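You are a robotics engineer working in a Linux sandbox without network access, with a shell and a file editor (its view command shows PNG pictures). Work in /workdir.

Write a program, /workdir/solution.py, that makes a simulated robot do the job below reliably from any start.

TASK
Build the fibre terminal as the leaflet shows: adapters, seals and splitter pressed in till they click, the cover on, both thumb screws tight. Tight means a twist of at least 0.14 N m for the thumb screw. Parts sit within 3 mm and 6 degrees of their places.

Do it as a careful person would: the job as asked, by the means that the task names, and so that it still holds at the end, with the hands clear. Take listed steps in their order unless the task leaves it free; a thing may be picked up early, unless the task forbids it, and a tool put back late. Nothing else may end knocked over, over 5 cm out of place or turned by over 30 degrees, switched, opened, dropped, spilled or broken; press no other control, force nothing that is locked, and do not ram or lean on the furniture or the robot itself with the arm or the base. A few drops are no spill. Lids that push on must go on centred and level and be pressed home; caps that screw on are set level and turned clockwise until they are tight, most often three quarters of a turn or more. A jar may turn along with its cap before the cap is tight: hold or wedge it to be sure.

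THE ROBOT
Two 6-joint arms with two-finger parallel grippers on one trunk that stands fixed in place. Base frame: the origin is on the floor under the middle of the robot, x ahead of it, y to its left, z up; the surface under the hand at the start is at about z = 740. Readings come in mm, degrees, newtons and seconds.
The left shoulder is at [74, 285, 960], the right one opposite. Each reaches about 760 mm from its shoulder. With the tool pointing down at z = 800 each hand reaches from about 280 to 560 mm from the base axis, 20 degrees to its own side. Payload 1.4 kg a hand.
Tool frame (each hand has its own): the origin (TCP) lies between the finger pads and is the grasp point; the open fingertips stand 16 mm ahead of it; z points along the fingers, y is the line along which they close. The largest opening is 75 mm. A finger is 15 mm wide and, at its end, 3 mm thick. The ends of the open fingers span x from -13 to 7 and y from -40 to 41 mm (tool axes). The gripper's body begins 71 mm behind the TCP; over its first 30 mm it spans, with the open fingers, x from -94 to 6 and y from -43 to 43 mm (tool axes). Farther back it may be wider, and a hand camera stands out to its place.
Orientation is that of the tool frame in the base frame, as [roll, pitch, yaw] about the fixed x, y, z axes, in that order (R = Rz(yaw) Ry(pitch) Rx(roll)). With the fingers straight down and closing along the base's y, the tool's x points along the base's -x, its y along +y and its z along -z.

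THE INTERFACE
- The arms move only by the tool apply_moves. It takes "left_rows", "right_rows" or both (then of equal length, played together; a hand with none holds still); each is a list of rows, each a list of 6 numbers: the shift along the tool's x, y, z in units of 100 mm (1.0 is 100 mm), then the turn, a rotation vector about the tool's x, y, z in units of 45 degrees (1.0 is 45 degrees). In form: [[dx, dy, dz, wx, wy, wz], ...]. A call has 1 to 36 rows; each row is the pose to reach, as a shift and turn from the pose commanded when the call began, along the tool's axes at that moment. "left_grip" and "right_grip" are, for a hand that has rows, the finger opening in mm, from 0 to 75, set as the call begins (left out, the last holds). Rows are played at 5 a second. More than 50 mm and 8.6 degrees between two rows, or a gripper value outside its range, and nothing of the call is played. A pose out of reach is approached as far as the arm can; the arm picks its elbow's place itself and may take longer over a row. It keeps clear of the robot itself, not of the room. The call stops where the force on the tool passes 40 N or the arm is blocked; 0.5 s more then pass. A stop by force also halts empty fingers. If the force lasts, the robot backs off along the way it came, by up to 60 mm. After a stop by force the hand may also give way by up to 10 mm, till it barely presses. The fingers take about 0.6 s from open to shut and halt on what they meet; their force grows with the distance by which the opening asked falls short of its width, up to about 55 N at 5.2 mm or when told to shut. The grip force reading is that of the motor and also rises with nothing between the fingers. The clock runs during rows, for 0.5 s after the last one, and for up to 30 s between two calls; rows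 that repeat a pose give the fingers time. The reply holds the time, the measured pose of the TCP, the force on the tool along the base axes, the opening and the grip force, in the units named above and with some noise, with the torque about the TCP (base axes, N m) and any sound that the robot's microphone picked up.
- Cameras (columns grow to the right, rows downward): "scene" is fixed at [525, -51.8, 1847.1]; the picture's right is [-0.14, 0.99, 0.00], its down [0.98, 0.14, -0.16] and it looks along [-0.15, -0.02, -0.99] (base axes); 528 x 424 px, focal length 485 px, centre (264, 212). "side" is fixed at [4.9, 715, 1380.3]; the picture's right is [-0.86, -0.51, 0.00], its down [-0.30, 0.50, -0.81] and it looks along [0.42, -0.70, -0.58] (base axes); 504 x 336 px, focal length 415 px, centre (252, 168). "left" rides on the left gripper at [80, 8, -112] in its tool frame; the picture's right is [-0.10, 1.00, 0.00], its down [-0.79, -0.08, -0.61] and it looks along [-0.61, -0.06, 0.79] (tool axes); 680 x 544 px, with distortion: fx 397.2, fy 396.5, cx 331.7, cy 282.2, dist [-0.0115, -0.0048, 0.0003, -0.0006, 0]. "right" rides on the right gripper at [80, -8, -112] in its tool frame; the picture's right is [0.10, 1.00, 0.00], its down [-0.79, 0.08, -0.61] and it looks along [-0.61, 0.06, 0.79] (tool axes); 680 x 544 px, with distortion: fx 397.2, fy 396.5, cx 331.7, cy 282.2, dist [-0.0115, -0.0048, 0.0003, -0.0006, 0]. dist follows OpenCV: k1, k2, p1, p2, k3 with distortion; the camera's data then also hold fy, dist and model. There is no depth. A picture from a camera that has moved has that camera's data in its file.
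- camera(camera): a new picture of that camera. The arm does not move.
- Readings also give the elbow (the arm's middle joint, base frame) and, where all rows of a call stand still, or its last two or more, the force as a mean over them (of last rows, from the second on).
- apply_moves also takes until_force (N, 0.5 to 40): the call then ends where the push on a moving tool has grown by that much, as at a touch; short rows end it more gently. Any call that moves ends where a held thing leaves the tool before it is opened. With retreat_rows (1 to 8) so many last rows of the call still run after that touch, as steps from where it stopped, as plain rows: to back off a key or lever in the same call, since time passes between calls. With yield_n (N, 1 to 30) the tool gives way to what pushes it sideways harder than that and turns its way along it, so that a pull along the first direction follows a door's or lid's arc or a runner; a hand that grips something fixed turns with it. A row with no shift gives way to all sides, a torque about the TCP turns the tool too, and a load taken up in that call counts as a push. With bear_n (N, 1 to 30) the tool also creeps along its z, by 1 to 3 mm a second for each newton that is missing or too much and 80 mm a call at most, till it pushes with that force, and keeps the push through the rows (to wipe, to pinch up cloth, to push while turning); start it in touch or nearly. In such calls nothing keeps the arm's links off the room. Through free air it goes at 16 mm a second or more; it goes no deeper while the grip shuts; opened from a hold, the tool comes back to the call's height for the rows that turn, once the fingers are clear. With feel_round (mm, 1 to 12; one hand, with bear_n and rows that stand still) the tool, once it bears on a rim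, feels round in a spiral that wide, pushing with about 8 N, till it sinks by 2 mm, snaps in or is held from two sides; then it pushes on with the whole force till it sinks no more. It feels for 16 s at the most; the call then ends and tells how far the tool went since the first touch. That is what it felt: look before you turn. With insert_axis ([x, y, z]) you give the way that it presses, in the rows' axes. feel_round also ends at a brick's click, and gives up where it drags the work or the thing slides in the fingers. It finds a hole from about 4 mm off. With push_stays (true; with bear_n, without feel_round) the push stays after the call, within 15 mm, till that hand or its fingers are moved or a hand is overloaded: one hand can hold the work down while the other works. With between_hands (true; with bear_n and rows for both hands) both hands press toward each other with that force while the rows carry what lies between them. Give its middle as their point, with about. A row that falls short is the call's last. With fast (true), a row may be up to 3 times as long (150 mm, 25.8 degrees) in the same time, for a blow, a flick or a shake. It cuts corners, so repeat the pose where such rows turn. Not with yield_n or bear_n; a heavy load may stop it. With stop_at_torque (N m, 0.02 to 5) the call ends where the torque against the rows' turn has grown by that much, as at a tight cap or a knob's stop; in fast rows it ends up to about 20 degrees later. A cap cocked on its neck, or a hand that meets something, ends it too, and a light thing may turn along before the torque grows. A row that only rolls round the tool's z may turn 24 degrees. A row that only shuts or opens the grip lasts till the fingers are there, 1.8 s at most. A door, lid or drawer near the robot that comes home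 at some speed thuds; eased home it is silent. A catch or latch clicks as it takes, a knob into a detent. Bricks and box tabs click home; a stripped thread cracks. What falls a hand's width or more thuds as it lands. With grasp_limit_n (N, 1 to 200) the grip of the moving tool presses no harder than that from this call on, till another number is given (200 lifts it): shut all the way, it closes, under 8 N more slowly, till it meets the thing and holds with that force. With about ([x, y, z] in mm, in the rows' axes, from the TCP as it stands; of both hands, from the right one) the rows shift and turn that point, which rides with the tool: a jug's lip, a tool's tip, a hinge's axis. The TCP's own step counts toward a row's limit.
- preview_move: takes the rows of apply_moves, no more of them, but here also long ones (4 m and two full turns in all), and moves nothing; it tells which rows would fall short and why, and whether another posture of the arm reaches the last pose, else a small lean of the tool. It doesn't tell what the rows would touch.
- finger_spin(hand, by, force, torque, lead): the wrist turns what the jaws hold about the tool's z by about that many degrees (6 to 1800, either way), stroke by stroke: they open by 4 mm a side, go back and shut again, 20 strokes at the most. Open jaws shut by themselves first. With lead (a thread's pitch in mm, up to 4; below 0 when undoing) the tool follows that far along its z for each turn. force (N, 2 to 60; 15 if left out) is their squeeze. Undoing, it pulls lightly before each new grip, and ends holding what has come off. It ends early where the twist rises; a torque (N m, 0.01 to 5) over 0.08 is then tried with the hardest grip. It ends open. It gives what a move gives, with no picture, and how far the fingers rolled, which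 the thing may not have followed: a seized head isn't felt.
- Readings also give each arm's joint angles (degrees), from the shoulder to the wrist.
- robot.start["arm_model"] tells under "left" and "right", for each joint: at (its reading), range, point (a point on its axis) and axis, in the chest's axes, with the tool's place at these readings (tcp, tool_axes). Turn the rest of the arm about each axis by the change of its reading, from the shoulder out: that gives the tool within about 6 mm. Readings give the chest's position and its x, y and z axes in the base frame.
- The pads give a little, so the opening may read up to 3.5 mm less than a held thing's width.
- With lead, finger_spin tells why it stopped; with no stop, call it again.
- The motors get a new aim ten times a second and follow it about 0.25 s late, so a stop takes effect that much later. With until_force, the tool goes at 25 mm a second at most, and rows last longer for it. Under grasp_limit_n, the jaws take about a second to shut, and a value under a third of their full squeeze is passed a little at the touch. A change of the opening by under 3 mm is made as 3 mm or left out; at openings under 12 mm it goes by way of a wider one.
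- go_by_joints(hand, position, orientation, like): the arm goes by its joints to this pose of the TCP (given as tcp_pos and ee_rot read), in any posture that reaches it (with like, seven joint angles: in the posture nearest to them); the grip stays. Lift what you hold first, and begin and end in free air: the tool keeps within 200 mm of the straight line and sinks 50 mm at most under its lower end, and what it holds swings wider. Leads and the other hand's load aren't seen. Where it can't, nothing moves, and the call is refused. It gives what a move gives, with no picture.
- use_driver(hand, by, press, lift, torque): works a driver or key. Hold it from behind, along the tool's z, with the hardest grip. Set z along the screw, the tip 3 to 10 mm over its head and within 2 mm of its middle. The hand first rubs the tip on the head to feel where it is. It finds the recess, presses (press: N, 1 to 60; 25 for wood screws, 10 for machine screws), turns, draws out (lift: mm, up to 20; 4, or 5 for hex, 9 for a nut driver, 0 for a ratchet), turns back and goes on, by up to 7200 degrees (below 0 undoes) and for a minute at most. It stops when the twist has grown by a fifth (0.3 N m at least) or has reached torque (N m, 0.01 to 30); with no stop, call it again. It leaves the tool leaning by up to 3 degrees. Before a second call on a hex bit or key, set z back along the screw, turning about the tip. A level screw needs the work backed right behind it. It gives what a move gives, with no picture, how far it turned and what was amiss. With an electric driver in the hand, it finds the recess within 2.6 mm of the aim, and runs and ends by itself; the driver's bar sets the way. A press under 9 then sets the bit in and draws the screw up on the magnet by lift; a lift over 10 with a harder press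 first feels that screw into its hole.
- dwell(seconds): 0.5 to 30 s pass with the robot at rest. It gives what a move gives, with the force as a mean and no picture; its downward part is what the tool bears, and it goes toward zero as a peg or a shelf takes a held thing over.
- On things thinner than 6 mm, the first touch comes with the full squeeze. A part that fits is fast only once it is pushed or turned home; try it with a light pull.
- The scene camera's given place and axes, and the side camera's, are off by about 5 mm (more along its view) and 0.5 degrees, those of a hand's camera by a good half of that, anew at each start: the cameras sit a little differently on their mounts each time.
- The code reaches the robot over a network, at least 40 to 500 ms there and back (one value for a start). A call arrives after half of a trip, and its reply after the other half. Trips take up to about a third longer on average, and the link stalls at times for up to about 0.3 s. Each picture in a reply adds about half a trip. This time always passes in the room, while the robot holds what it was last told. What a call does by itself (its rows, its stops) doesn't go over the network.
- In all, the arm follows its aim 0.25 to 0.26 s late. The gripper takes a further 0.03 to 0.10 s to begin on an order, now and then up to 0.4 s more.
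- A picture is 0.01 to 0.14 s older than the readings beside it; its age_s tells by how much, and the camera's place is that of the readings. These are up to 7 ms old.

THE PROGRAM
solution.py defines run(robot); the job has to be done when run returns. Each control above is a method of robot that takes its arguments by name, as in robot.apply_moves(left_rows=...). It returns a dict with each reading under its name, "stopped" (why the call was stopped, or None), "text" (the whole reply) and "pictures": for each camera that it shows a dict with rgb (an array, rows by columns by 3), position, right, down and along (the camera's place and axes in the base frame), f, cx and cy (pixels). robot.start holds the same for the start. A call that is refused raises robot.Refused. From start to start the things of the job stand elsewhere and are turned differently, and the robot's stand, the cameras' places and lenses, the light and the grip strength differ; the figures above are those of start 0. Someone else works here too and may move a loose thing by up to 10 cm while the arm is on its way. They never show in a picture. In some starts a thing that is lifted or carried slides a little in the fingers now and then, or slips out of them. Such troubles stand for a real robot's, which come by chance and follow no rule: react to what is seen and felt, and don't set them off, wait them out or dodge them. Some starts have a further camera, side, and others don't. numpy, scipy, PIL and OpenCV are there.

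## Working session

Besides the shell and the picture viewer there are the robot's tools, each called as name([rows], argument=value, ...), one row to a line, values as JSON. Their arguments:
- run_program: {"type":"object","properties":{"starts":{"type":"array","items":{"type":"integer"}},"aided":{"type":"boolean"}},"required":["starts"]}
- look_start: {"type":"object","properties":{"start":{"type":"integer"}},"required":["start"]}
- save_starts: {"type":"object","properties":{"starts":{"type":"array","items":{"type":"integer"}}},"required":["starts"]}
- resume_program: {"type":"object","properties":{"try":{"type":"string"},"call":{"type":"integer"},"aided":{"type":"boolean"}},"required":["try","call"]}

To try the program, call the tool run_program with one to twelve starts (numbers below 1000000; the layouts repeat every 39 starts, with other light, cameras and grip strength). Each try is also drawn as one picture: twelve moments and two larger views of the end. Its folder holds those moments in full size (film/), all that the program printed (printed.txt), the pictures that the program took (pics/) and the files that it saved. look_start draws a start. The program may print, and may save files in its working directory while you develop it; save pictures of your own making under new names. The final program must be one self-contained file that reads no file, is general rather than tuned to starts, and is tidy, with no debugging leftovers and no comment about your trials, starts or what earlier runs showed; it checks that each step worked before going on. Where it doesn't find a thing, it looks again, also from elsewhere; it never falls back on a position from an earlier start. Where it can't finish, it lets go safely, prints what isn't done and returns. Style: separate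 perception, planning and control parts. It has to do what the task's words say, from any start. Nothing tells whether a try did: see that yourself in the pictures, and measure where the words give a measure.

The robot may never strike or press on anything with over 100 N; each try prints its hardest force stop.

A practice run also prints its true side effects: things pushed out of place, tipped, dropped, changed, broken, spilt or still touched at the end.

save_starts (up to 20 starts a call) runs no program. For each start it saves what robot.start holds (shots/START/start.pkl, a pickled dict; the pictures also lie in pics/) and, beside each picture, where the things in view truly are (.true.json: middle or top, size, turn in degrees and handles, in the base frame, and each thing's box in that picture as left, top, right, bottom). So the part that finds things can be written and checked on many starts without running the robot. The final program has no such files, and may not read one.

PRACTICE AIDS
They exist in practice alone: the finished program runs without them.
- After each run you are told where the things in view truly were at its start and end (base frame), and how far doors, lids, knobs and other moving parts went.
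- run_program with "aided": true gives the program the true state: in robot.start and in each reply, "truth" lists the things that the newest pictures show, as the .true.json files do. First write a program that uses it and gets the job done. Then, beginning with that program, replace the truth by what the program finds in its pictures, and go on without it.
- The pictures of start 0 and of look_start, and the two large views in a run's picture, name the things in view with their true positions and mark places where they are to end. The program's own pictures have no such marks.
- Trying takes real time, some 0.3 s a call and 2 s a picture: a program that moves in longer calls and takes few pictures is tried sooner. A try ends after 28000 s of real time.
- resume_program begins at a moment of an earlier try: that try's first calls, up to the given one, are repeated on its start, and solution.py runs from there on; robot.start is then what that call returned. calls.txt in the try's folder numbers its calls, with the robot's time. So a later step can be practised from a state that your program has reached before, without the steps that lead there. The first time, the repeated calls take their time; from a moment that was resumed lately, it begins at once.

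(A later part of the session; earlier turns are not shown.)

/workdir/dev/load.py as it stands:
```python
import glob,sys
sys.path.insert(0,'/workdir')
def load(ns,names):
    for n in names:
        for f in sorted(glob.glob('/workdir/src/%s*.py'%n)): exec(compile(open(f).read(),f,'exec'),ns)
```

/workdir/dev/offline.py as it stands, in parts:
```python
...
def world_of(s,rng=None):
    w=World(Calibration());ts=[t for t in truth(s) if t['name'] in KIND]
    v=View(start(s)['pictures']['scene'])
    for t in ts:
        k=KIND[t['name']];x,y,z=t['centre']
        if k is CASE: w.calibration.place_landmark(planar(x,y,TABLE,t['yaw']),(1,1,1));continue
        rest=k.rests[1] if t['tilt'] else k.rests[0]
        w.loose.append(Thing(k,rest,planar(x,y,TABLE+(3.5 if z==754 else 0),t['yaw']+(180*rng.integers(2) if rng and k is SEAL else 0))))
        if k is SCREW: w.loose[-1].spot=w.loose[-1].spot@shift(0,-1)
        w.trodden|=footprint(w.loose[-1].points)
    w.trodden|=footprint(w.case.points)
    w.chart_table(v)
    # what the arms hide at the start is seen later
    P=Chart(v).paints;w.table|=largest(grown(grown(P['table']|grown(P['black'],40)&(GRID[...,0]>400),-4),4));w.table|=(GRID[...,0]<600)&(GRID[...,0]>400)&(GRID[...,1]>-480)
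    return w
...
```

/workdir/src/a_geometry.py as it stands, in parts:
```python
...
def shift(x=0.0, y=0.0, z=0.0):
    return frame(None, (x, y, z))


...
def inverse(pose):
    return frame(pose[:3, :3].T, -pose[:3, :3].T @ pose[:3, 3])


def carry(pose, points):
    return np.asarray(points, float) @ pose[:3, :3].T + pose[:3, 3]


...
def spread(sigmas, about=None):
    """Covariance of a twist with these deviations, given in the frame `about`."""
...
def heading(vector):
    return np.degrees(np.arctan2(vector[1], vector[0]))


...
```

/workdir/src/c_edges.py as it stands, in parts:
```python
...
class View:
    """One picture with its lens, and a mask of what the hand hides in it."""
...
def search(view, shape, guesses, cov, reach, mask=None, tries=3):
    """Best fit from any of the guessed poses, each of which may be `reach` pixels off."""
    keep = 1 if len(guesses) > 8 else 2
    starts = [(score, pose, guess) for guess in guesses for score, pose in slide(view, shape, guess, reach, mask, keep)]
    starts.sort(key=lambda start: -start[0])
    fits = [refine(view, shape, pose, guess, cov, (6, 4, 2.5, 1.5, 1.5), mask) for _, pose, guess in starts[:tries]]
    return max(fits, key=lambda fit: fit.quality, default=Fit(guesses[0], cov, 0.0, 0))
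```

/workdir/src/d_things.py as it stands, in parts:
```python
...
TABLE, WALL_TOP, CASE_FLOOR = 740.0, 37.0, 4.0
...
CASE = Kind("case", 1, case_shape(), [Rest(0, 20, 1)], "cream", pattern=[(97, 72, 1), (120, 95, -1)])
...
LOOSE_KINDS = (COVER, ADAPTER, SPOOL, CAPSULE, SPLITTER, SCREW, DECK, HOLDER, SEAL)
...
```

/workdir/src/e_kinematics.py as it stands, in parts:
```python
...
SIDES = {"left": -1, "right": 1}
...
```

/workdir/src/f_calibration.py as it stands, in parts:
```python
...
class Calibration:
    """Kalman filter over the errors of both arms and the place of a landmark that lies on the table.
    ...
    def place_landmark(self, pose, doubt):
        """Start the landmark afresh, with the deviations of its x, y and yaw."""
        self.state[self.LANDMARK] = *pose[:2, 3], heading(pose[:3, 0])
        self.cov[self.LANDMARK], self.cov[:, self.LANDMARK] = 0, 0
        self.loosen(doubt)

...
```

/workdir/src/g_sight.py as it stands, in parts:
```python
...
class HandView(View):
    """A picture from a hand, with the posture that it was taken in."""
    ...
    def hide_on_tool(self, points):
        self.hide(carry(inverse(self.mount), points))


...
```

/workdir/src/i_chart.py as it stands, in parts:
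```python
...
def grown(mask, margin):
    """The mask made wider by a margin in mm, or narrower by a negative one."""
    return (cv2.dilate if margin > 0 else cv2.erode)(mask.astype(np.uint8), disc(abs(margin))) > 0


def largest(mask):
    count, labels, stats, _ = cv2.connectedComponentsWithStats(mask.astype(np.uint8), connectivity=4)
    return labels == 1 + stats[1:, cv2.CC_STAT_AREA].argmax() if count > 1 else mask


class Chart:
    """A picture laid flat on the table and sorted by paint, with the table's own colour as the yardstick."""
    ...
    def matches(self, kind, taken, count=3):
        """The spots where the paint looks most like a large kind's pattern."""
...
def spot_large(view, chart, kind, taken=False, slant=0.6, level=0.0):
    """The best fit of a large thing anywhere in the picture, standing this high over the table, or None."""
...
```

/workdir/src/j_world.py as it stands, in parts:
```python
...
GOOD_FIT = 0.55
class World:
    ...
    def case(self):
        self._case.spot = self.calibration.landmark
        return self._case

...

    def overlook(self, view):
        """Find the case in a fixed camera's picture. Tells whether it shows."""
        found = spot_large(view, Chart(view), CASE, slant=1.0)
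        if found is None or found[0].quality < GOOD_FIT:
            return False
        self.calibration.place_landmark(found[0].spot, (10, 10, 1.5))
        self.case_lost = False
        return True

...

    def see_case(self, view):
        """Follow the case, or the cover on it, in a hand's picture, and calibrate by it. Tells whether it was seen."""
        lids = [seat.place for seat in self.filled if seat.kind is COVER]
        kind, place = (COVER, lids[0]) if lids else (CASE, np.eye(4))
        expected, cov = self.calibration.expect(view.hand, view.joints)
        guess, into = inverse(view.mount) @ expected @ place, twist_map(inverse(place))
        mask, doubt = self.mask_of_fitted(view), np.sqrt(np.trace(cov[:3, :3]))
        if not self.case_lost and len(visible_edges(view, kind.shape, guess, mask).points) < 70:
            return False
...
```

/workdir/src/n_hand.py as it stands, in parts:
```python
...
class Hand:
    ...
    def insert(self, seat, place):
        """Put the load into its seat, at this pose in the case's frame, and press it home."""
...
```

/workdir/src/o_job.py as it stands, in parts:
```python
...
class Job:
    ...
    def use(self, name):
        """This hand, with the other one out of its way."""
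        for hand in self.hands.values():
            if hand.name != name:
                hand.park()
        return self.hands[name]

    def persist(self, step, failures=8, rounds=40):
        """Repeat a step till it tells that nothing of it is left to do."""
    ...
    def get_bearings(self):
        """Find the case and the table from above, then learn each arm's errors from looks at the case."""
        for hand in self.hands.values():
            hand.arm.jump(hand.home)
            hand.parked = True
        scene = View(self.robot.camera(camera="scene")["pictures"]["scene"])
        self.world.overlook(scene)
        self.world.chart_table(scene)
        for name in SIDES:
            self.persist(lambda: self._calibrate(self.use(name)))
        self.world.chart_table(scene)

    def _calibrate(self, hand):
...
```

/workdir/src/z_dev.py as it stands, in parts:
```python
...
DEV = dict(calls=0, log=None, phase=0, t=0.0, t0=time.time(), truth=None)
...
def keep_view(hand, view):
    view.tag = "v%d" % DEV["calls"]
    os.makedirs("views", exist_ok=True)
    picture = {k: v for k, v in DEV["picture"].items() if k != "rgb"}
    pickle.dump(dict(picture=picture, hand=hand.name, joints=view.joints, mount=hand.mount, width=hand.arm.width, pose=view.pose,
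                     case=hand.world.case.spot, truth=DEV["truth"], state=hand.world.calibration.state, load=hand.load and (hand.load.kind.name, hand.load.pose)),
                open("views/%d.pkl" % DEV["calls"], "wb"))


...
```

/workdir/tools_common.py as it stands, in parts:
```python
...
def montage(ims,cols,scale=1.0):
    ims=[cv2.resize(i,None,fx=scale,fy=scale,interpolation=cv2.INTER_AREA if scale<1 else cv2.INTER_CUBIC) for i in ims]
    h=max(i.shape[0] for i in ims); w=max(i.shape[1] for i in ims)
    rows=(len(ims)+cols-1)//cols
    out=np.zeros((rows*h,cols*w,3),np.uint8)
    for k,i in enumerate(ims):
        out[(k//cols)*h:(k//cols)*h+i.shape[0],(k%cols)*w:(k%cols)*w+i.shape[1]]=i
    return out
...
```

run_program(starts=[0,1,12,18], aided=true)

```text
start 0: the program ran to its end; ended at 157 s after 64 calls; force stops 0; side effects: none; picture: runs/030_start0/film.png
truly, at the start (base frame, mm): terminal case middle [476.0, -23.0, 758.0], turned 175.0 degrees; slack spool middle [583.0, -327.0, 749.0], turned 158.0 degrees; desiccant capsule middle [274.0, -118.0, 749.0], turned -65.0 degrees; splice deck middle [279.0, 275.0, 746.0], turned 86.0 degrees; terminal cover middle [506.0, 254.0, 757.0], turned -104.0 degrees; flanged adapter middle [299.0, -274.0, 745.0], turned 168.0 degrees; flanged adapter middle [522.0, -203.0, 745.0], turned -5.0 degrees; flanged adapter middle [566.0, -261.0, 745.0], turned -109.0 degrees; flanged adapter middle [353.0, -139.0, 745.0], turned -11.0 degrees; cable seal middle [381.0, -417.0, 746.0], turned -51.0 degrees; cable seal middle [443.0, -137.0, 746.0], turned 3.0 degrees; splitter cassette middle [445.0, -207.0, 748.0], turned -162.0 degrees; thumb screw middle [342.0, -215.0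, 750.0], turned 26.0 degrees; thumb screw middle [314.0, 42.0, 750.0], turned 162.0 degrees; screw holder middle [280.0, -40.0, 749.0], turned -90.0 degrees
truly, at the end (base frame, mm): terminal case middle [476.0, -23.0, 758.0], turned 175.0 degrees; slack spool middle [583.0, -327.0, 749.0], turned 158.0 degrees; desiccant capsule middle [274.0, -118.0, 749.0], turned -65.0 degrees; splice deck middle [279.0, 275.0, 746.0], turned 86.0 degrees; terminal cover middle [506.0, 254.0, 757.0], turned -104.0 degrees; flanged adapter middle [299.0, -274.0, 745.0], turned 168.0 degrees; flanged adapter middle [522.0, -203.0, 745.0], turned -5.0 degrees; flanged adapter middle [566.0, -261.0, 745.0], turned -109.0 degrees; flanged adapter middle [353.0, -139.0, 745.0], turned -11.0 degrees; cable seal middle [381.0, -417.0, 746.0], turned -51.0 degrees; cable seal middle [443.0, -137.0, 746.0], turned 3.0 degrees; splitter cassette middle [445.0, -207.0, 748.0], turned -162.0 degrees; thumb screw middle [342.0, -215.0, 750.0], turned 26.0 degrees; thumb screw middle [314.0, 42.0, 750.0], turned 162.0 degrees
Not done: fit a adapter, fit a adapter, fit a adapter, fit a adapter, fit a seal, fit a seal, fit a capsule, fit a spool, fit a splitter, fit a deck, fit a cover, fit a screw, fit a screw, tighten a screw, tighten a screw

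start 1: the program ran to its end; ended at 108 s after 48 calls; force stops 0; side effects: none; picture: runs/030_start1/film.png
truly, at the start (base frame, mm): terminal case middle [454.0, -74.0, 758.0], turned -88.0 degrees; slack spool middle [399.0, -366.0, 749.0], turned 135.0 degrees; desiccant capsule middle [323.0, -431.0, 749.0], turned -50.0 degrees; splice deck middle [362.0, 172.0, 746.0], turned 43.0 degrees; terminal cover middle [549.0, 207.0, 757.0], turned -102.0 degrees; flanged adapter middle [440.0, -283.0, 745.0], turned 54.0 degrees; flanged adapter middle [504.0, -331.0, 745.0], turned -126.0 degrees; flanged adapter middle [606.0, -321.0, 745.0], turned -39.0 degrees; flanged adapter middle [522.0, -402.0, 745.0], turned 74.0 degrees; cable seal middle [387.0, -203.0, 746.0], turned -16.0 degrees; cable seal middle [344.0, -156.0, 746.0], turned 16.0 degrees; splitter cassette middle [583.0, -228.0, 748.0], turned 61.0 degrees; thumb screw middle [362.0, -271.0, 750.0], turned -122.0 degrees; thumb screw middle [618.0, -134.0, 750.0], turned 90.0 degrees; screw holder middle [330.0, -40.0, 749.0], turned -90.0 degrees
truly, at the end (base frame, mm): terminal case middle [454.0, -74.0, 758.0], turned -88.0 degrees; slack spool middle [399.0, -366.0, 749.0], turned 135.0 degrees; desiccant capsule middle [323.0, -431.0, 749.0], turned -50.0 degrees; splice deck middle [362.0, 172.0, 746.0], turned 43.0 degrees; terminal cover middle [549.0, 207.0, 757.0], turned -102.0 degrees; flanged adapter middle [440.0, -283.0, 745.0], turned 54.0 degrees; flanged adapter middle [504.0, -331.0, 745.0], turned -126.0 degrees; flanged adapter middle [606.0, -321.0, 745.0], turned -39.0 degrees; flanged adapter middle [522.0, -402.0, 745.0], turned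 74.0 degrees; cable seal middle [387.0, -203.0, 746.0], turned -16.0 degrees; cable seal middle [344.0, -156.0, 746.0], turned 16.0 degrees; splitter cassette middle [583.0, -228.0, 748.0], turned 61.0 degrees; thumb screw middle [362.0, -271.0, 750.0], turned -122.0 degrees; thumb screw middle [618.0, -134.0, 750.0], turned 90.0 degrees
Not done: fit a adapter, fit a adapter, fit a adapter, fit a adapter, fit a seal, fit a seal, fit a capsule, fit a spool, fit a splitter, fit a deck, fit a cover, fit a screw, fit a screw, tighten a screw, tighten a screw

start 12: the program ran to its end; ended at 129 s after 64 calls; force stops 0; side effects: none; picture: runs/030_start12/film.png
truly, at the start (base frame, mm): terminal case middle [425.0, 37.0, 758.0], turned -95.0 degrees; slack spool middle [566.0, -94.0, 749.0], turned 178.0 degrees; desiccant capsule middle [453.0, -148.0, 749.0], turned -147.0 degrees; splice deck middle [301.0, 242.0, 746.0], turned -90.0 degrees; terminal cover middle [476.0, 303.0, 757.0], turned 0.0 degrees; flanged adapter middle [492.0, -355.0, 745.0], turned 98.0 degrees; flanged adapter middle [252.0, -175.0, 745.0], turned -89.0 degrees; flanged adapter middle [300.0, -251.0, 745.0], turned 66.0 degrees; flanged adapter middle [355.0, -128.0, 745.0], turned -98.0 degrees; cable seal middle [340.0, -341.0, 746.0], turned -86.0 degrees; cable seal middle [371.0, -197.0, 746.0], turned -87.0 degrees; splitter cassette middle [423.0, -367.0, 748.0], turned 165.0 degrees; thumb screw middle [279.0, 102.0, 750.0], turned -55.0 degrees; thumb screw middle [240.0, 222.0, 750.0], turned -20.0 degrees; screw holder middle [280.0, 10.0, 749.0], turned -90.0 degrees
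truly, at the end (base frame, mm): terminal case middle [425.0, 37.0, 758.0], turned -95.0 degrees; slack spool middle [566.0, -94.0, 749.0], turned 178.0 degrees; desiccant capsule middle [453.0, -148.0, 749.0], turned -147.0 degrees; splice deck middle [301.0, 242.0, 746.0], turned -90.0 degrees; terminal cover middle [476.0, 303.0, 757.0], turned 0.0 degrees; flanged adapter middle [492.0, -355.0, 745.0], turned 98.0 degrees; flanged adapter middle [252.0, -175.0, 745.0], turned -89.0 degrees; flanged adapter middle [300.0, -251.0, 745.0], turned 66.0 degrees; flanged adapter middle [355.0, -128.0, 745.0], turned -98.0 degrees; cable seal middle [340.0, -341.0, 746.0], turned -86.0 degrees; cable seal middle [371.0, -197.0, 746.0], turned -87.0 degrees; splitter cassette middle [423.0, -367.0, 748.0], turned 165.0 degrees; thumb screw middle [279.0, 102.0, 750.0], turned -55.0 degrees; thumb screw middle [240.0, 222.0, 750.0], turned -20.0 degrees
Not done: fit a adapter, fit a adapter, fit a adapter, fit a adapter, fit a seal, fit a seal, fit a capsule, fit a spool, fit a splitter, fit a deck, fit a cover, fit a screw, fit a screw, tighten a screw, tighten a screw

start 18: the program ran to its end; ended at 4 s after 3 calls; force stops 0; side effects: none; picture: runs/030_start18/film.png
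truly, at the start (base frame, mm): terminal case middle [429.0, -33.0, 758.0], turned -91.0 degrees; slack spool middle [393.0, -191.0, 749.0], turned -84.0 degrees; desiccant capsule middle [333.0, -343.0, 749.0], turned 85.0 degrees; splice deck middle [289.0, 241.0, 746.0], turned -87.0 degrees; terminal cover middle [443.0, 231.0, 757.0], turned -85.0 degrees; flanged adapter middle [457.0, -438.0, 745.0], turned -145.0 degrees; flanged adapter middle [495.0, -295.0, 745.0], turned 130.0 degrees; flanged adapter middle [321.0, -441.0, 745.0], turned -115.0 degrees; flanged adapter middle [247.0, -291.0, 745.0], turned 109.0 degrees; cable seal middle [547.0, -62.0, 746.0], turned -118.0 degrees; cable seal middle [252.0, -232.0, 746.0], turned 143.0 degrees; splitter cassette middle [497.0, -207.0, 748.0], turned 61.0 degrees; thumb screw middle [319.0, -164.0, 754.0], turned 164.0 degrees; thumb screw middle [255.0, 48.0, 750.0], turned 141.0 degrees; screw holder middle [309.0, -145.0, 749.0], turned -110.0 degrees; leaflet middle [735.0, -63.0, 873.0], turned -79.0 degrees
truly, at the end (base frame, mm): terminal case middle [429.0, -33.0, 758.0], turned -91.0 degrees; slack spool middle [393.0, -191.0, 749.0], turned -84.0 degrees; desiccant capsule middle [333.0, -343.0, 749.0], turned 85.0 degrees; splice deck middle [289.0, 241.0, 746.0], turned -87.0 degrees; terminal cover middle [443.0, 231.0, 757.0], turned -85.0 degrees; flanged adapter middle [457.0, -438.0, 745.0], turned -145.0 degrees; flanged adapter middle [495.0, -295.0, 745.0], turned 130.0 degrees; flanged adapter middle [321.0, -441.0, 745.0], turned -115.0 degrees; flanged adapter middle [247.0, -291.0, 745.0], turned 109.0 degrees; cable seal middle [547.0, -62.0, 746.0], turned -118.0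 degrees; cable seal middle [252.0, -232.0, 746.0], turned 143.0 degrees; splitter cassette middle [497.0, -207.0, 748.0], turned 61.0 degrees; thumb screw middle [319.0, -164.0, 754.0], turned 164.0 degrees; thumb screw middle [255.0, 48.0, 750.0], turned 141.0 degrees; blue test plug middle [337.0, 682.0, 745.0], turned -180.0 degrees; red test plug middle [265.0, 682.0, 745.0], turned -180.0 degrees
CRASH exPoly(np.zeros(CHART_SIZE, np.uint8), outline, 1) > 0
           ~~~~~~~~~~~~~~~~~~^^^^^^^^^^^^^^^^^^^^^^^^^^^^^^^^^^^^^^^^^^^^
cv2.error: OpenCV(4.12.0) /io/opencv/modules/imgproc/src/drawing.cpp:2404: error: (-215:Assertion failed) points.checkVector(2, CV_32S) >= 0 in function 'fillConvexPoly'
```

```bash
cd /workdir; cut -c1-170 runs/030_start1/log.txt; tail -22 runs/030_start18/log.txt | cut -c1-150
```

```text
0 === PHASE get_bearings
3 --- checkpoint t=3.6 real=3.98 cpu=1.81
5 case v5 quality=0.92 n=839 doubt=24.88 off=[13.15  6.63  2.58 -0.64 -3.53  2.17]
7 case v7 quality=0.9 n=799 doubt=3.2 off=[-0.27 -1.67 -1.17 -0.09  0.01 -0.17]
9 case v9 quality=0.87 n=826 doubt=2.08 off=[ 1.31 -1.9  -0.27  0.01 -0.2  -0.14]
11 case v11 quality=0.89 n=829 doubt=2.2 off=[ 1.59  2.31  1.24 -0.02 -0.49  0.03]
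13 case v13 quality=0.86 n=684 doubt=1.74 off=[ 0.07 -1.37 -1.66 -0.11 -0.22 -0.25]
15 case v15 quality=0.89 n=676 doubt=1.56 off=[-0.48 -0.01 -0.9  -0.13 -0.03 -0.03]
17 case v17 quality=0.9 n=767 doubt=1.59 off=[-2.05  0.59 -0.62 -0.11  0.06  0.32]
17 --- checkpoint t=28.4 real=22.28 cpu=3.58
21 case v21 quality=0.87 n=797 doubt=18.83 off=[-4.41  3.27 -0.17  1.27 -1.63  4.92]
23 case v23 quality=0.83 n=595 doubt=3.47 off=[-0.95 -0.04 -0.26  0.05  0.49  0.1 ]
25 case v25 quality=0.82 n=698 doubt=1.99 off=[-0.46  0.58  0.46 -0.08 -0.27 -0.15]
27 case v27 quality=0.86 n=560 doubt=2.37 off=[-1.13 -2.9   0.4  -0.1   0.02  0.18]
29 case v29 quality=0.85 n=689 doubt=1.78 off=[-1.06  1.31  0.81  0.03 -0.14 -0.04]
31 case v31 quality=0.91 n=553 doubt=1.9 off=[ 1.26 -0.44  0.31 -0.5   0.3  -0.23]
33 case v33 quality=0.84 n=720 doubt=1.48 off=[-1.35 -0.45 -0.32  0.14  0.17  0.09]
33 === PHASE look_round
33 --- checkpoint t=60.8 real=42.41 cpu=5.33
35 case v35 quality=0.86 n=632 doubt=1.29 off=[-0.98  0.37  0.29 -0.26  0.07  0.03]
35 saw adapter 0 at=[ 440.78 -283.3   744.67] yaw=54.65 q=0.74 d=4.53 old=None
35 saw adapter 0 at=[ 525.16 -401.82  744.3 ] yaw=73.86 q=0.72 d=5.84 old=None
35 saw screw 90 at=[ 354.53 -267.99  750.39] yaw=-120.78 q=0.88 d=3.95 old=None
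35 saw holder 0 at=[327.82 -40.6  742.33] yaw=90.69 q=0.71 d=3.71 old=None
35 saw seal 90 at=[ 343.54 -157.53  745.51] yaw=16.77 q=0.96 d=3.56 old=None
35 saw seal 180 at=[ 536.08 -156.76  748.45] yaw=172.61 q=0.64 d=4.86 old=None
37 saw adapter 0 at=[ 440.25 -286.61  743.09] yaw=54.65 q=0.83 d=3.45 old=[-0.53 -3.3  -1.59]
37 saw adapter 0 at=[ 505.6  -334.02  744.11] yaw=54.68 q=0.76 d=3.75 old=None
37 saw adapter 0 at=[ 524.55 -405.38  744.49] yaw=72.98 q=0.73 d=4.2 old=[-0.62 -3.56  0.2 ]
37 saw adapter 0 at=[ 607.91 -322.67  744.05] yaw=142.7 q=0.89 d=4.23 old=None
37 saw capsule 180 at=[ 323.68 -437.01  748.99] yaw=-11.74 q=0.96 d=4.38 old=None
37 saw splitter 180 at=[ 583.16 -229.22  748.  ] yaw=61.87 q=0.83 d=3.9 old=None
39 case v39 quality=0.91 n=256 doubt=1.45 off=[-0.22  0.02 -0.06 -0.14  0.27  0.05]
39 saw cover 0 at=[543.53 208.44 751.69] yaw=78.34 q=0.93 d=5.71 old=None
39 saw screw 90 at=[ 626.91 -132.18  748.87] yaw=91.29 q=0.81 d=4.96 old=None
39 saw seal 180 at=[343.72 162.43 748.08] yaw=39.26 q=0.57 d=4.78 old=None
41 case v41 quality=0.82 n=111 doubt=1.52 off=[-1.6   0.51 -4.56 -1.2   0.57  1.09]
41 saw spool 0 at=[ 400.9  -366.8   750.17] yaw=7.9 q=0.81 d=3.58 old=None
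43 saw deck 0 at=[356.52 174.55 750.22] yaw=43.19 q=0.95 d=3.51 old=None
43 --- checkpoint t=95.8 real=73.87 cpu=17.72
3 --- checkpoint t=3.4 real=4.04 cpu=1.84
3 CRASH Traceback (most recent call last):
  File "solution.py", line 2552, in dev_run
    phase()
    ~~~~~^^
  File "solution.py", line 2338, in get_bearings
    self.persist(lambda: self._calibrate(self.use(name)))
    ~~~~~~~~~~~~^^^^^^^^^^^^^^^^^^^^^^^^^^^^^^^^^^^^^^^^^
  File "solution.py", line 2289, in persist
    self.survey()
    ~~~~~~~~~~~^^
  File "solution.py", line 2355, in survey
    interest = (Terrain(world).height[cells(points)] < TABLE + 70).astype(float)
                ~~~~~~~^^^^^^^
  File "solution.py", line 1625, in __init__
    among_things = footprint(GRID[world.trodden | footprint(world.case.points)])
  File "solution.py", line 1183, in footprint
    return cv2.fillConvexPoly(np.zeros(CHART_SIZE, np.uint8), outline, 1) > 0
           ~~~~~~~~~~~~~~~~~~^^^^^^^^^^^^^^^^^^^^^^^^^^^^^^^^^^^^^^^^^^^^
cv2.error: OpenCV(4.12.0) /io/opencv/modules/imgproc/src/drawing.cpp:2404: error: (-215:Assertion failed) points.checkVector(2, CV_32S) >= 0 in functi
```

```bash
cd /workdir; ls runs/030_start18/pics runs/030_start1/pics runs/030_start1/views | head -60; cat > dev/replay.py <<'E'
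import sys; sys.path.insert(0,'/workdir/dev')
from offline import *
import offline
from PIL import Image
def rundir(run): return (glob.glob('/workdir/runs/%s'%run)+glob.glob('/workdir/runs/%s*'%run))[0]
def picture(run,n):
    f=glob.glob(rundir(run)+'/pics/%03d_*.png'%n)[0];p=json.load(open(f[:-4]+'.json'));p['rgb']=np.array(Image.open(f).convert('RGB'));return p
def views(run): return sorted(int(os.path.basename(f)[:-4]) for f in glob.glob(rundir(run)+'/views/*.pkl'))
def view(run,n):
    d=pickle.load(open(rundir(run)+'/views/%d.pkl'%n,'rb'));c=Calibration();c.state=d['state']
    v=HandView(picture(run,n),c,d['hand'],d['joints'],d['mount'],d['width']);v.pose=d['pose'];v.tag='v%d'%n;v.d=d
    if d['load']: v.hide_on_tool(carry(d['load'][1],[k for k in (CASE,*LOOSE_KINDS) if k.name==d['load'][0]][0].points))
    return v
def bgr(v): return np.ascontiguousarray(v.rgb.astype(np.uint8)[:,:,::-1])
E
python - <<'E'
import sys; sys.path.insert(0,'/workdir/dev')
from replay import *
ims=[bgr(View(picture('030_start%d'%s,3))) for s in (18,0,12,1)]
cv2.imwrite('tmp/a.png',montage(ims,2,1))
v=View(picture('030_start18',3));ch=Chart(v);print([ (x[:2,3],heading(x[:3,0])) for x in ch.matches(CASE,np.asarray(False))]);print(spot_large(v,ch,CASE,slant=1.0)[1].quality)
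E
```

```text
runs/030_start1/pics:
000_left.json
000_left.png
000_right.json
000_right.png
000_scene.json
000_scene.png
000_side.json
000_side.png
003_scene.json
003_scene.png
006_left.json
006_left.png
008_left.json
008_left.png
011_left.json
011_left.png
013_left.json
013_left.png
016_left.json
016_left.png
018_left.json
018_left.png
021_left.json
021_left.png
026_right.json
026_right.png
029_right.json
029_right.png
031_right.json
031_right.png
034_right.json
034_right.png
036_right.json
036_right.png
039_right.json
039_right.png
041_right.json
041_right.png
044_right.json
044_right.png
047_right.json
047_right.png
050_right.json
050_right.png
053_right.json
053_right.png
056_right.json
056_right.png

runs/030_start1/views:
11.pkl
13.pkl
15.pkl
17.pkl
21.pkl
23.pkl
25.pkl
27.pkl
29.pkl
[(array([392., -12.]), np.float64(66.0))]
0.27405811237965366
```

View /workdir/tmp/a.png

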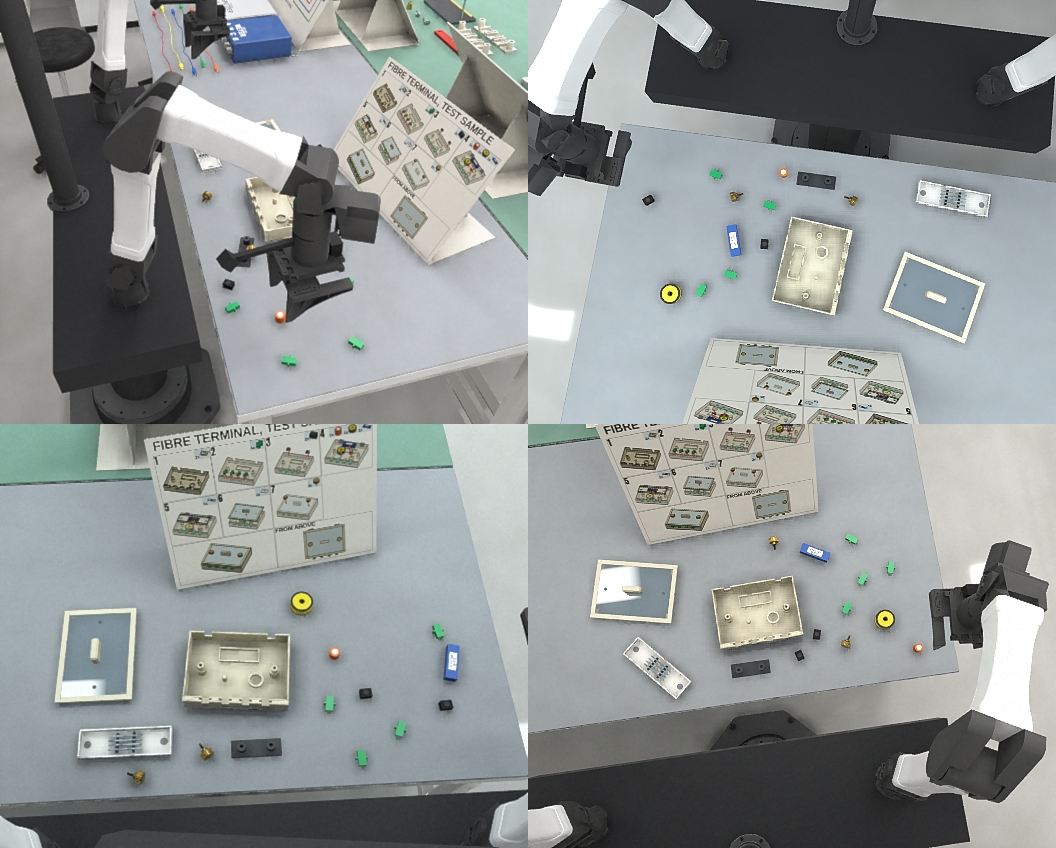

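```bash
cd /workdir; python - <<'E'
def sub(f,a,b,n=1):
    s=open(f).read(); assert a in s,(f,a); open(f,'w').write(s.replace(a,b,n))
sub('src/z_dev.py','''    picture = {k: v for k, v in DEV["picture"].items() if k != "rgb"}
''','''    picture = {k: v for k, v in DEV["picture"].items() if k != "rgb"}
    picture["png"] = cv2.imencode(".png", np.asarray(DEV["picture"]["rgb"], np.uint8))[1]
''')
sub('dev/replay.py','''    v=HandView(picture(run,n),''','''    p=d['picture']
    if 'png' in p: p['rgb']=cv2.imdecode(p['png'],1)
    else: p['rgb']=np.array(Image.open([f for f in sorted(glob.glob(rundir(run)+'/pics/*t.png')) if '/000_' not in f][views(run).index(n)]).convert('RGB'))
    v=HandView(p,''')
sub('src/o_job.py','''        scene = View(self.robot.camera(camera="scene")["pictures"]["scene"])
        self.world.overlook(scene)
        self.world.chart_table(scene)
        for name in SIDES:
            self.persist(lambda: self._calibrate(self.use(name)))
        self.world.chart_table(scene)
''','''        views = [View(reply["pictures"]["scene"]) for reply in (self.robot.camera(camera="scene"), self.robot.start)]
        self.world.overlook(views)
        self.world.chart_table(views)
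        for name in SIDES:
            self.persist(lambda: self._calibrate(self.use(name)))
        self.world.chart_table(views)
''')
s=open('src/j_world.py').read();i=s.index('    def overlook');j=s.index('    def see_case')
s=s[:i]+'''    def overlook(self, views):
        """Find the case in any of a fixed camera's pictures."""
        found = [pair[0] for pair in (spot_large(view, Chart(view), CASE, slant=1.0) for view in views) if pair]
        best = max(found, key=lambda thing: thing.quality, default=None)
        self.case_lost = best is None or best.quality < GOOD_FIT
        self.calibration.place_landmark(shift(450, 0, TABLE) if self.case_lost else best.spot, (10, 10, 1.5))

    def chart_table(self, views):
        """Chart the table afresh from a fixed camera's pictures, set right by where the case shows in them."""
        guess = inverse(views[0].pose) @ self.case.pose
        fit = max((search(view, CASE.shape, [guess], spread((15, 15, 2, 0.5, 0.5, 2)), 16) for view in views),
                  key=lambda fit: fit.quality)
        for view in views if fit.quality > GOOD_FIT else ():
            view.pose = shift(*(self.case.spot - view.pose @ fit.pose)[:2, 3]) @ view.pose
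        self.table = largest(grown(grown(np.any([Chart(view).paints["table"] for view in views], 0), -4), 4))

'''+s[j:]
open('src/j_world.py','w').write(s)
sub('dev/offline.py','w.chart_table(v)','w.chart_table([v])')
E
python - <<'E'
import sys; sys.path.insert(0,'/workdir/dev')
from replay import *
ims=[bgr(view('030_start1',n)) for n in (35,37,39,41)]
cv2.imwrite('tmp/a.png',montage(ims,2,1))
E
for s in 0 12; do sed -n '/look_round/,$p' runs/030_start$s/log.txt | cut -c1-130 | grep -v "old=\[" ; done
```

```text
33 === PHASE look_round
33 --- checkpoint t=59.6 real=40.39 cpu=5.59
35 case v35 quality=0.91 n=632 doubt=1.48 off=[-1.37  0.26 -0.13  0.16  0.2   0.05]
35 saw cover 0 at=[505.43 258.2  751.36] yaw=75.74 q=0.83 d=7.67 old=None
35 saw adapter 0 at=[ 351.76 -133.13  744.59] yaw=168.28 q=0.82 d=4.22 old=None
35 saw adapter 0 at=[ 520.26 -197.64  744.54] yaw=174.81 q=0.95 d=4.77 old=None
35 saw spool 0 at=[ 581.07 -323.03  749.15] yaw=2.04 q=0.95 d=5.34 old=None
35 saw splitter 180 at=[ 443.55 -201.86  747.97] yaw=17.93 q=0.98 d=4.32 old=None
35 saw screw 90 at=[315.3   56.77 750.11] yaw=162.66 q=0.96 d=5.28 old=None
35 saw holder 0 at=[278.28 -33.57 742.34] yaw=89.83 q=0.9 d=4.7 old=None
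35 saw seal 0 at=[369.43 -33.16 748.03] yaw=87.27 q=0.57 d=4.83 old=None
35 saw seal 90 at=[ 441.6  -131.45  746.53] yaw=2.9 q=0.99 d=4.45 old=None
37 case v37 quality=0.96 n=330 doubt=1.55 off=[ 0.48  0.77 -1.87 -0.18 -0.   -0.37]
37 saw deck 0 at=[278.29 281.48 751.16] yaw=86.08 q=0.9 d=5.29 old=None
39 saw adapter 0 at=[ 564.58 -257.76  744.94] yaw=71.15 q=0.89 d=4.38 old=None
39 saw seal 90 at=[ 378.9  -415.17  746.99] yaw=-50.83 q=0.99 d=4.61 old=None
41 case v41 quality=0.86 n=671 doubt=1.5 off=[ 0.03  0.56 -0.56  0.11 -0.06  0.03]
41 saw capsule 0 at=[ 271.56 -111.96  748.9 ] yaw=11.93 q=0.99 d=5.01 old=None
41 saw screw 90 at=[ 343.47 -218.    750.1 ] yaw=25.79 q=0.94 d=4.27 old=None
55 case v55 quality=0.92 n=778 doubt=1.47 off=[0.69 0.5  0.34 0.2  0.01 0.  ]
57 case v57 quality=0.91 n=237 doubt=2.3 off=[-1.67  1.39 -0.1  -0.07  0.03 -0.27]
59 saw adapter 0 at=[ 296.75 -270.72  744.76] yaw=167.38 q=0.78 d=4.81 old=None
59 --- checkpoint t=145.4 real=107.16 cpu=27.99
33 === PHASE look_round
33 --- checkpoint t=50.2 real=37.46 cpu=5.64
35 saw adapter 0 at=[ 298.72 -254.23  744.47] yaw=66.69 q=0.8 d=4.33 old=None
35 saw adapter 0 at=[ 352.59 -130.61  744.71] yaw=82.68 q=0.88 d=4.39 old=None
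35 saw adapter 0 at=[ 493.36 -357.12  744.52] yaw=98.9 q=0.79 d=4.81 old=None
35 saw spool 0 at=[562.97 -94.26 749.  ] yaw=-1.48 q=0.96 d=5.11 old=None
35 saw capsule 0 at=[ 451.66 -148.82  748.89] yaw=7.61 q=0.92 d=4.41 old=None
35 saw splitter 0 at=[ 423.93 -370.34  748.12] yaw=165.62 q=0.89 d=4.64 old=None
35 saw seal 90 at=[ 369.44 -199.16  747.16] yaw=-86.43 q=0.99 d=4.22 old=None
37 case v37 quality=0.91 n=693 doubt=1.36 off=[-0.44 -0.64 -0.12 -0.18 -0.01 -0.09]
37 saw holder 0 at=[278.37   8.88 743.68] yaw=90.48 q=0.95 d=3.32 old=None
37 saw seal 0 at=[496.9  -54.62 748.24] yaw=83.53 q=0.68 d=4.59 old=None
39 saw seal 90 at=[ 341.21 -344.49  746.98] yaw=-85.93 q=0.98 d=4.3 old=None
41 case v41 quality=0.91 n=735 doubt=1.26 off=[ 0.05 -0.39 -0.17 -0.18  0.04  0.07]
41 saw screw 90 at=[233.37 212.61 750.41] yaw=-19.38 q=0.94 d=4.01 old=None
41 saw screw 90 at=[269.24  95.61 750.59] yaw=-54.34 q=0.95 d=3.31 old=None
41 saw deck 0 at=[297.48 240.95 749.66] yaw=90.1 q=0.94 d=4.27 old=None
41 saw seal 0 at=[507.13 116.04 751.78] yaw=86.85 q=0.64 d=4.51 old=None
47 saw cover 0 at=[471.55 307.2  752.34] yaw=0.32 q=0.93 d=4.06 old=None
53 case v53 quality=0.89 n=626 doubt=1.29 off=[-1.96  0.48 -0.98 -0.3  -0.18  0.24]
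59 case v59 quality=0.91 n=209 doubt=1.57 off=[ 1.87 -0.72 -0.06 -0.21 -0.4   0.04]
59 saw adapter 0 at=[ 251.38 -178.82  744.29] yaw=91.76 q=0.92 d=4.1 old=None
59 --- checkpoint t=119.4 real=98.49 cpu=28.96
```

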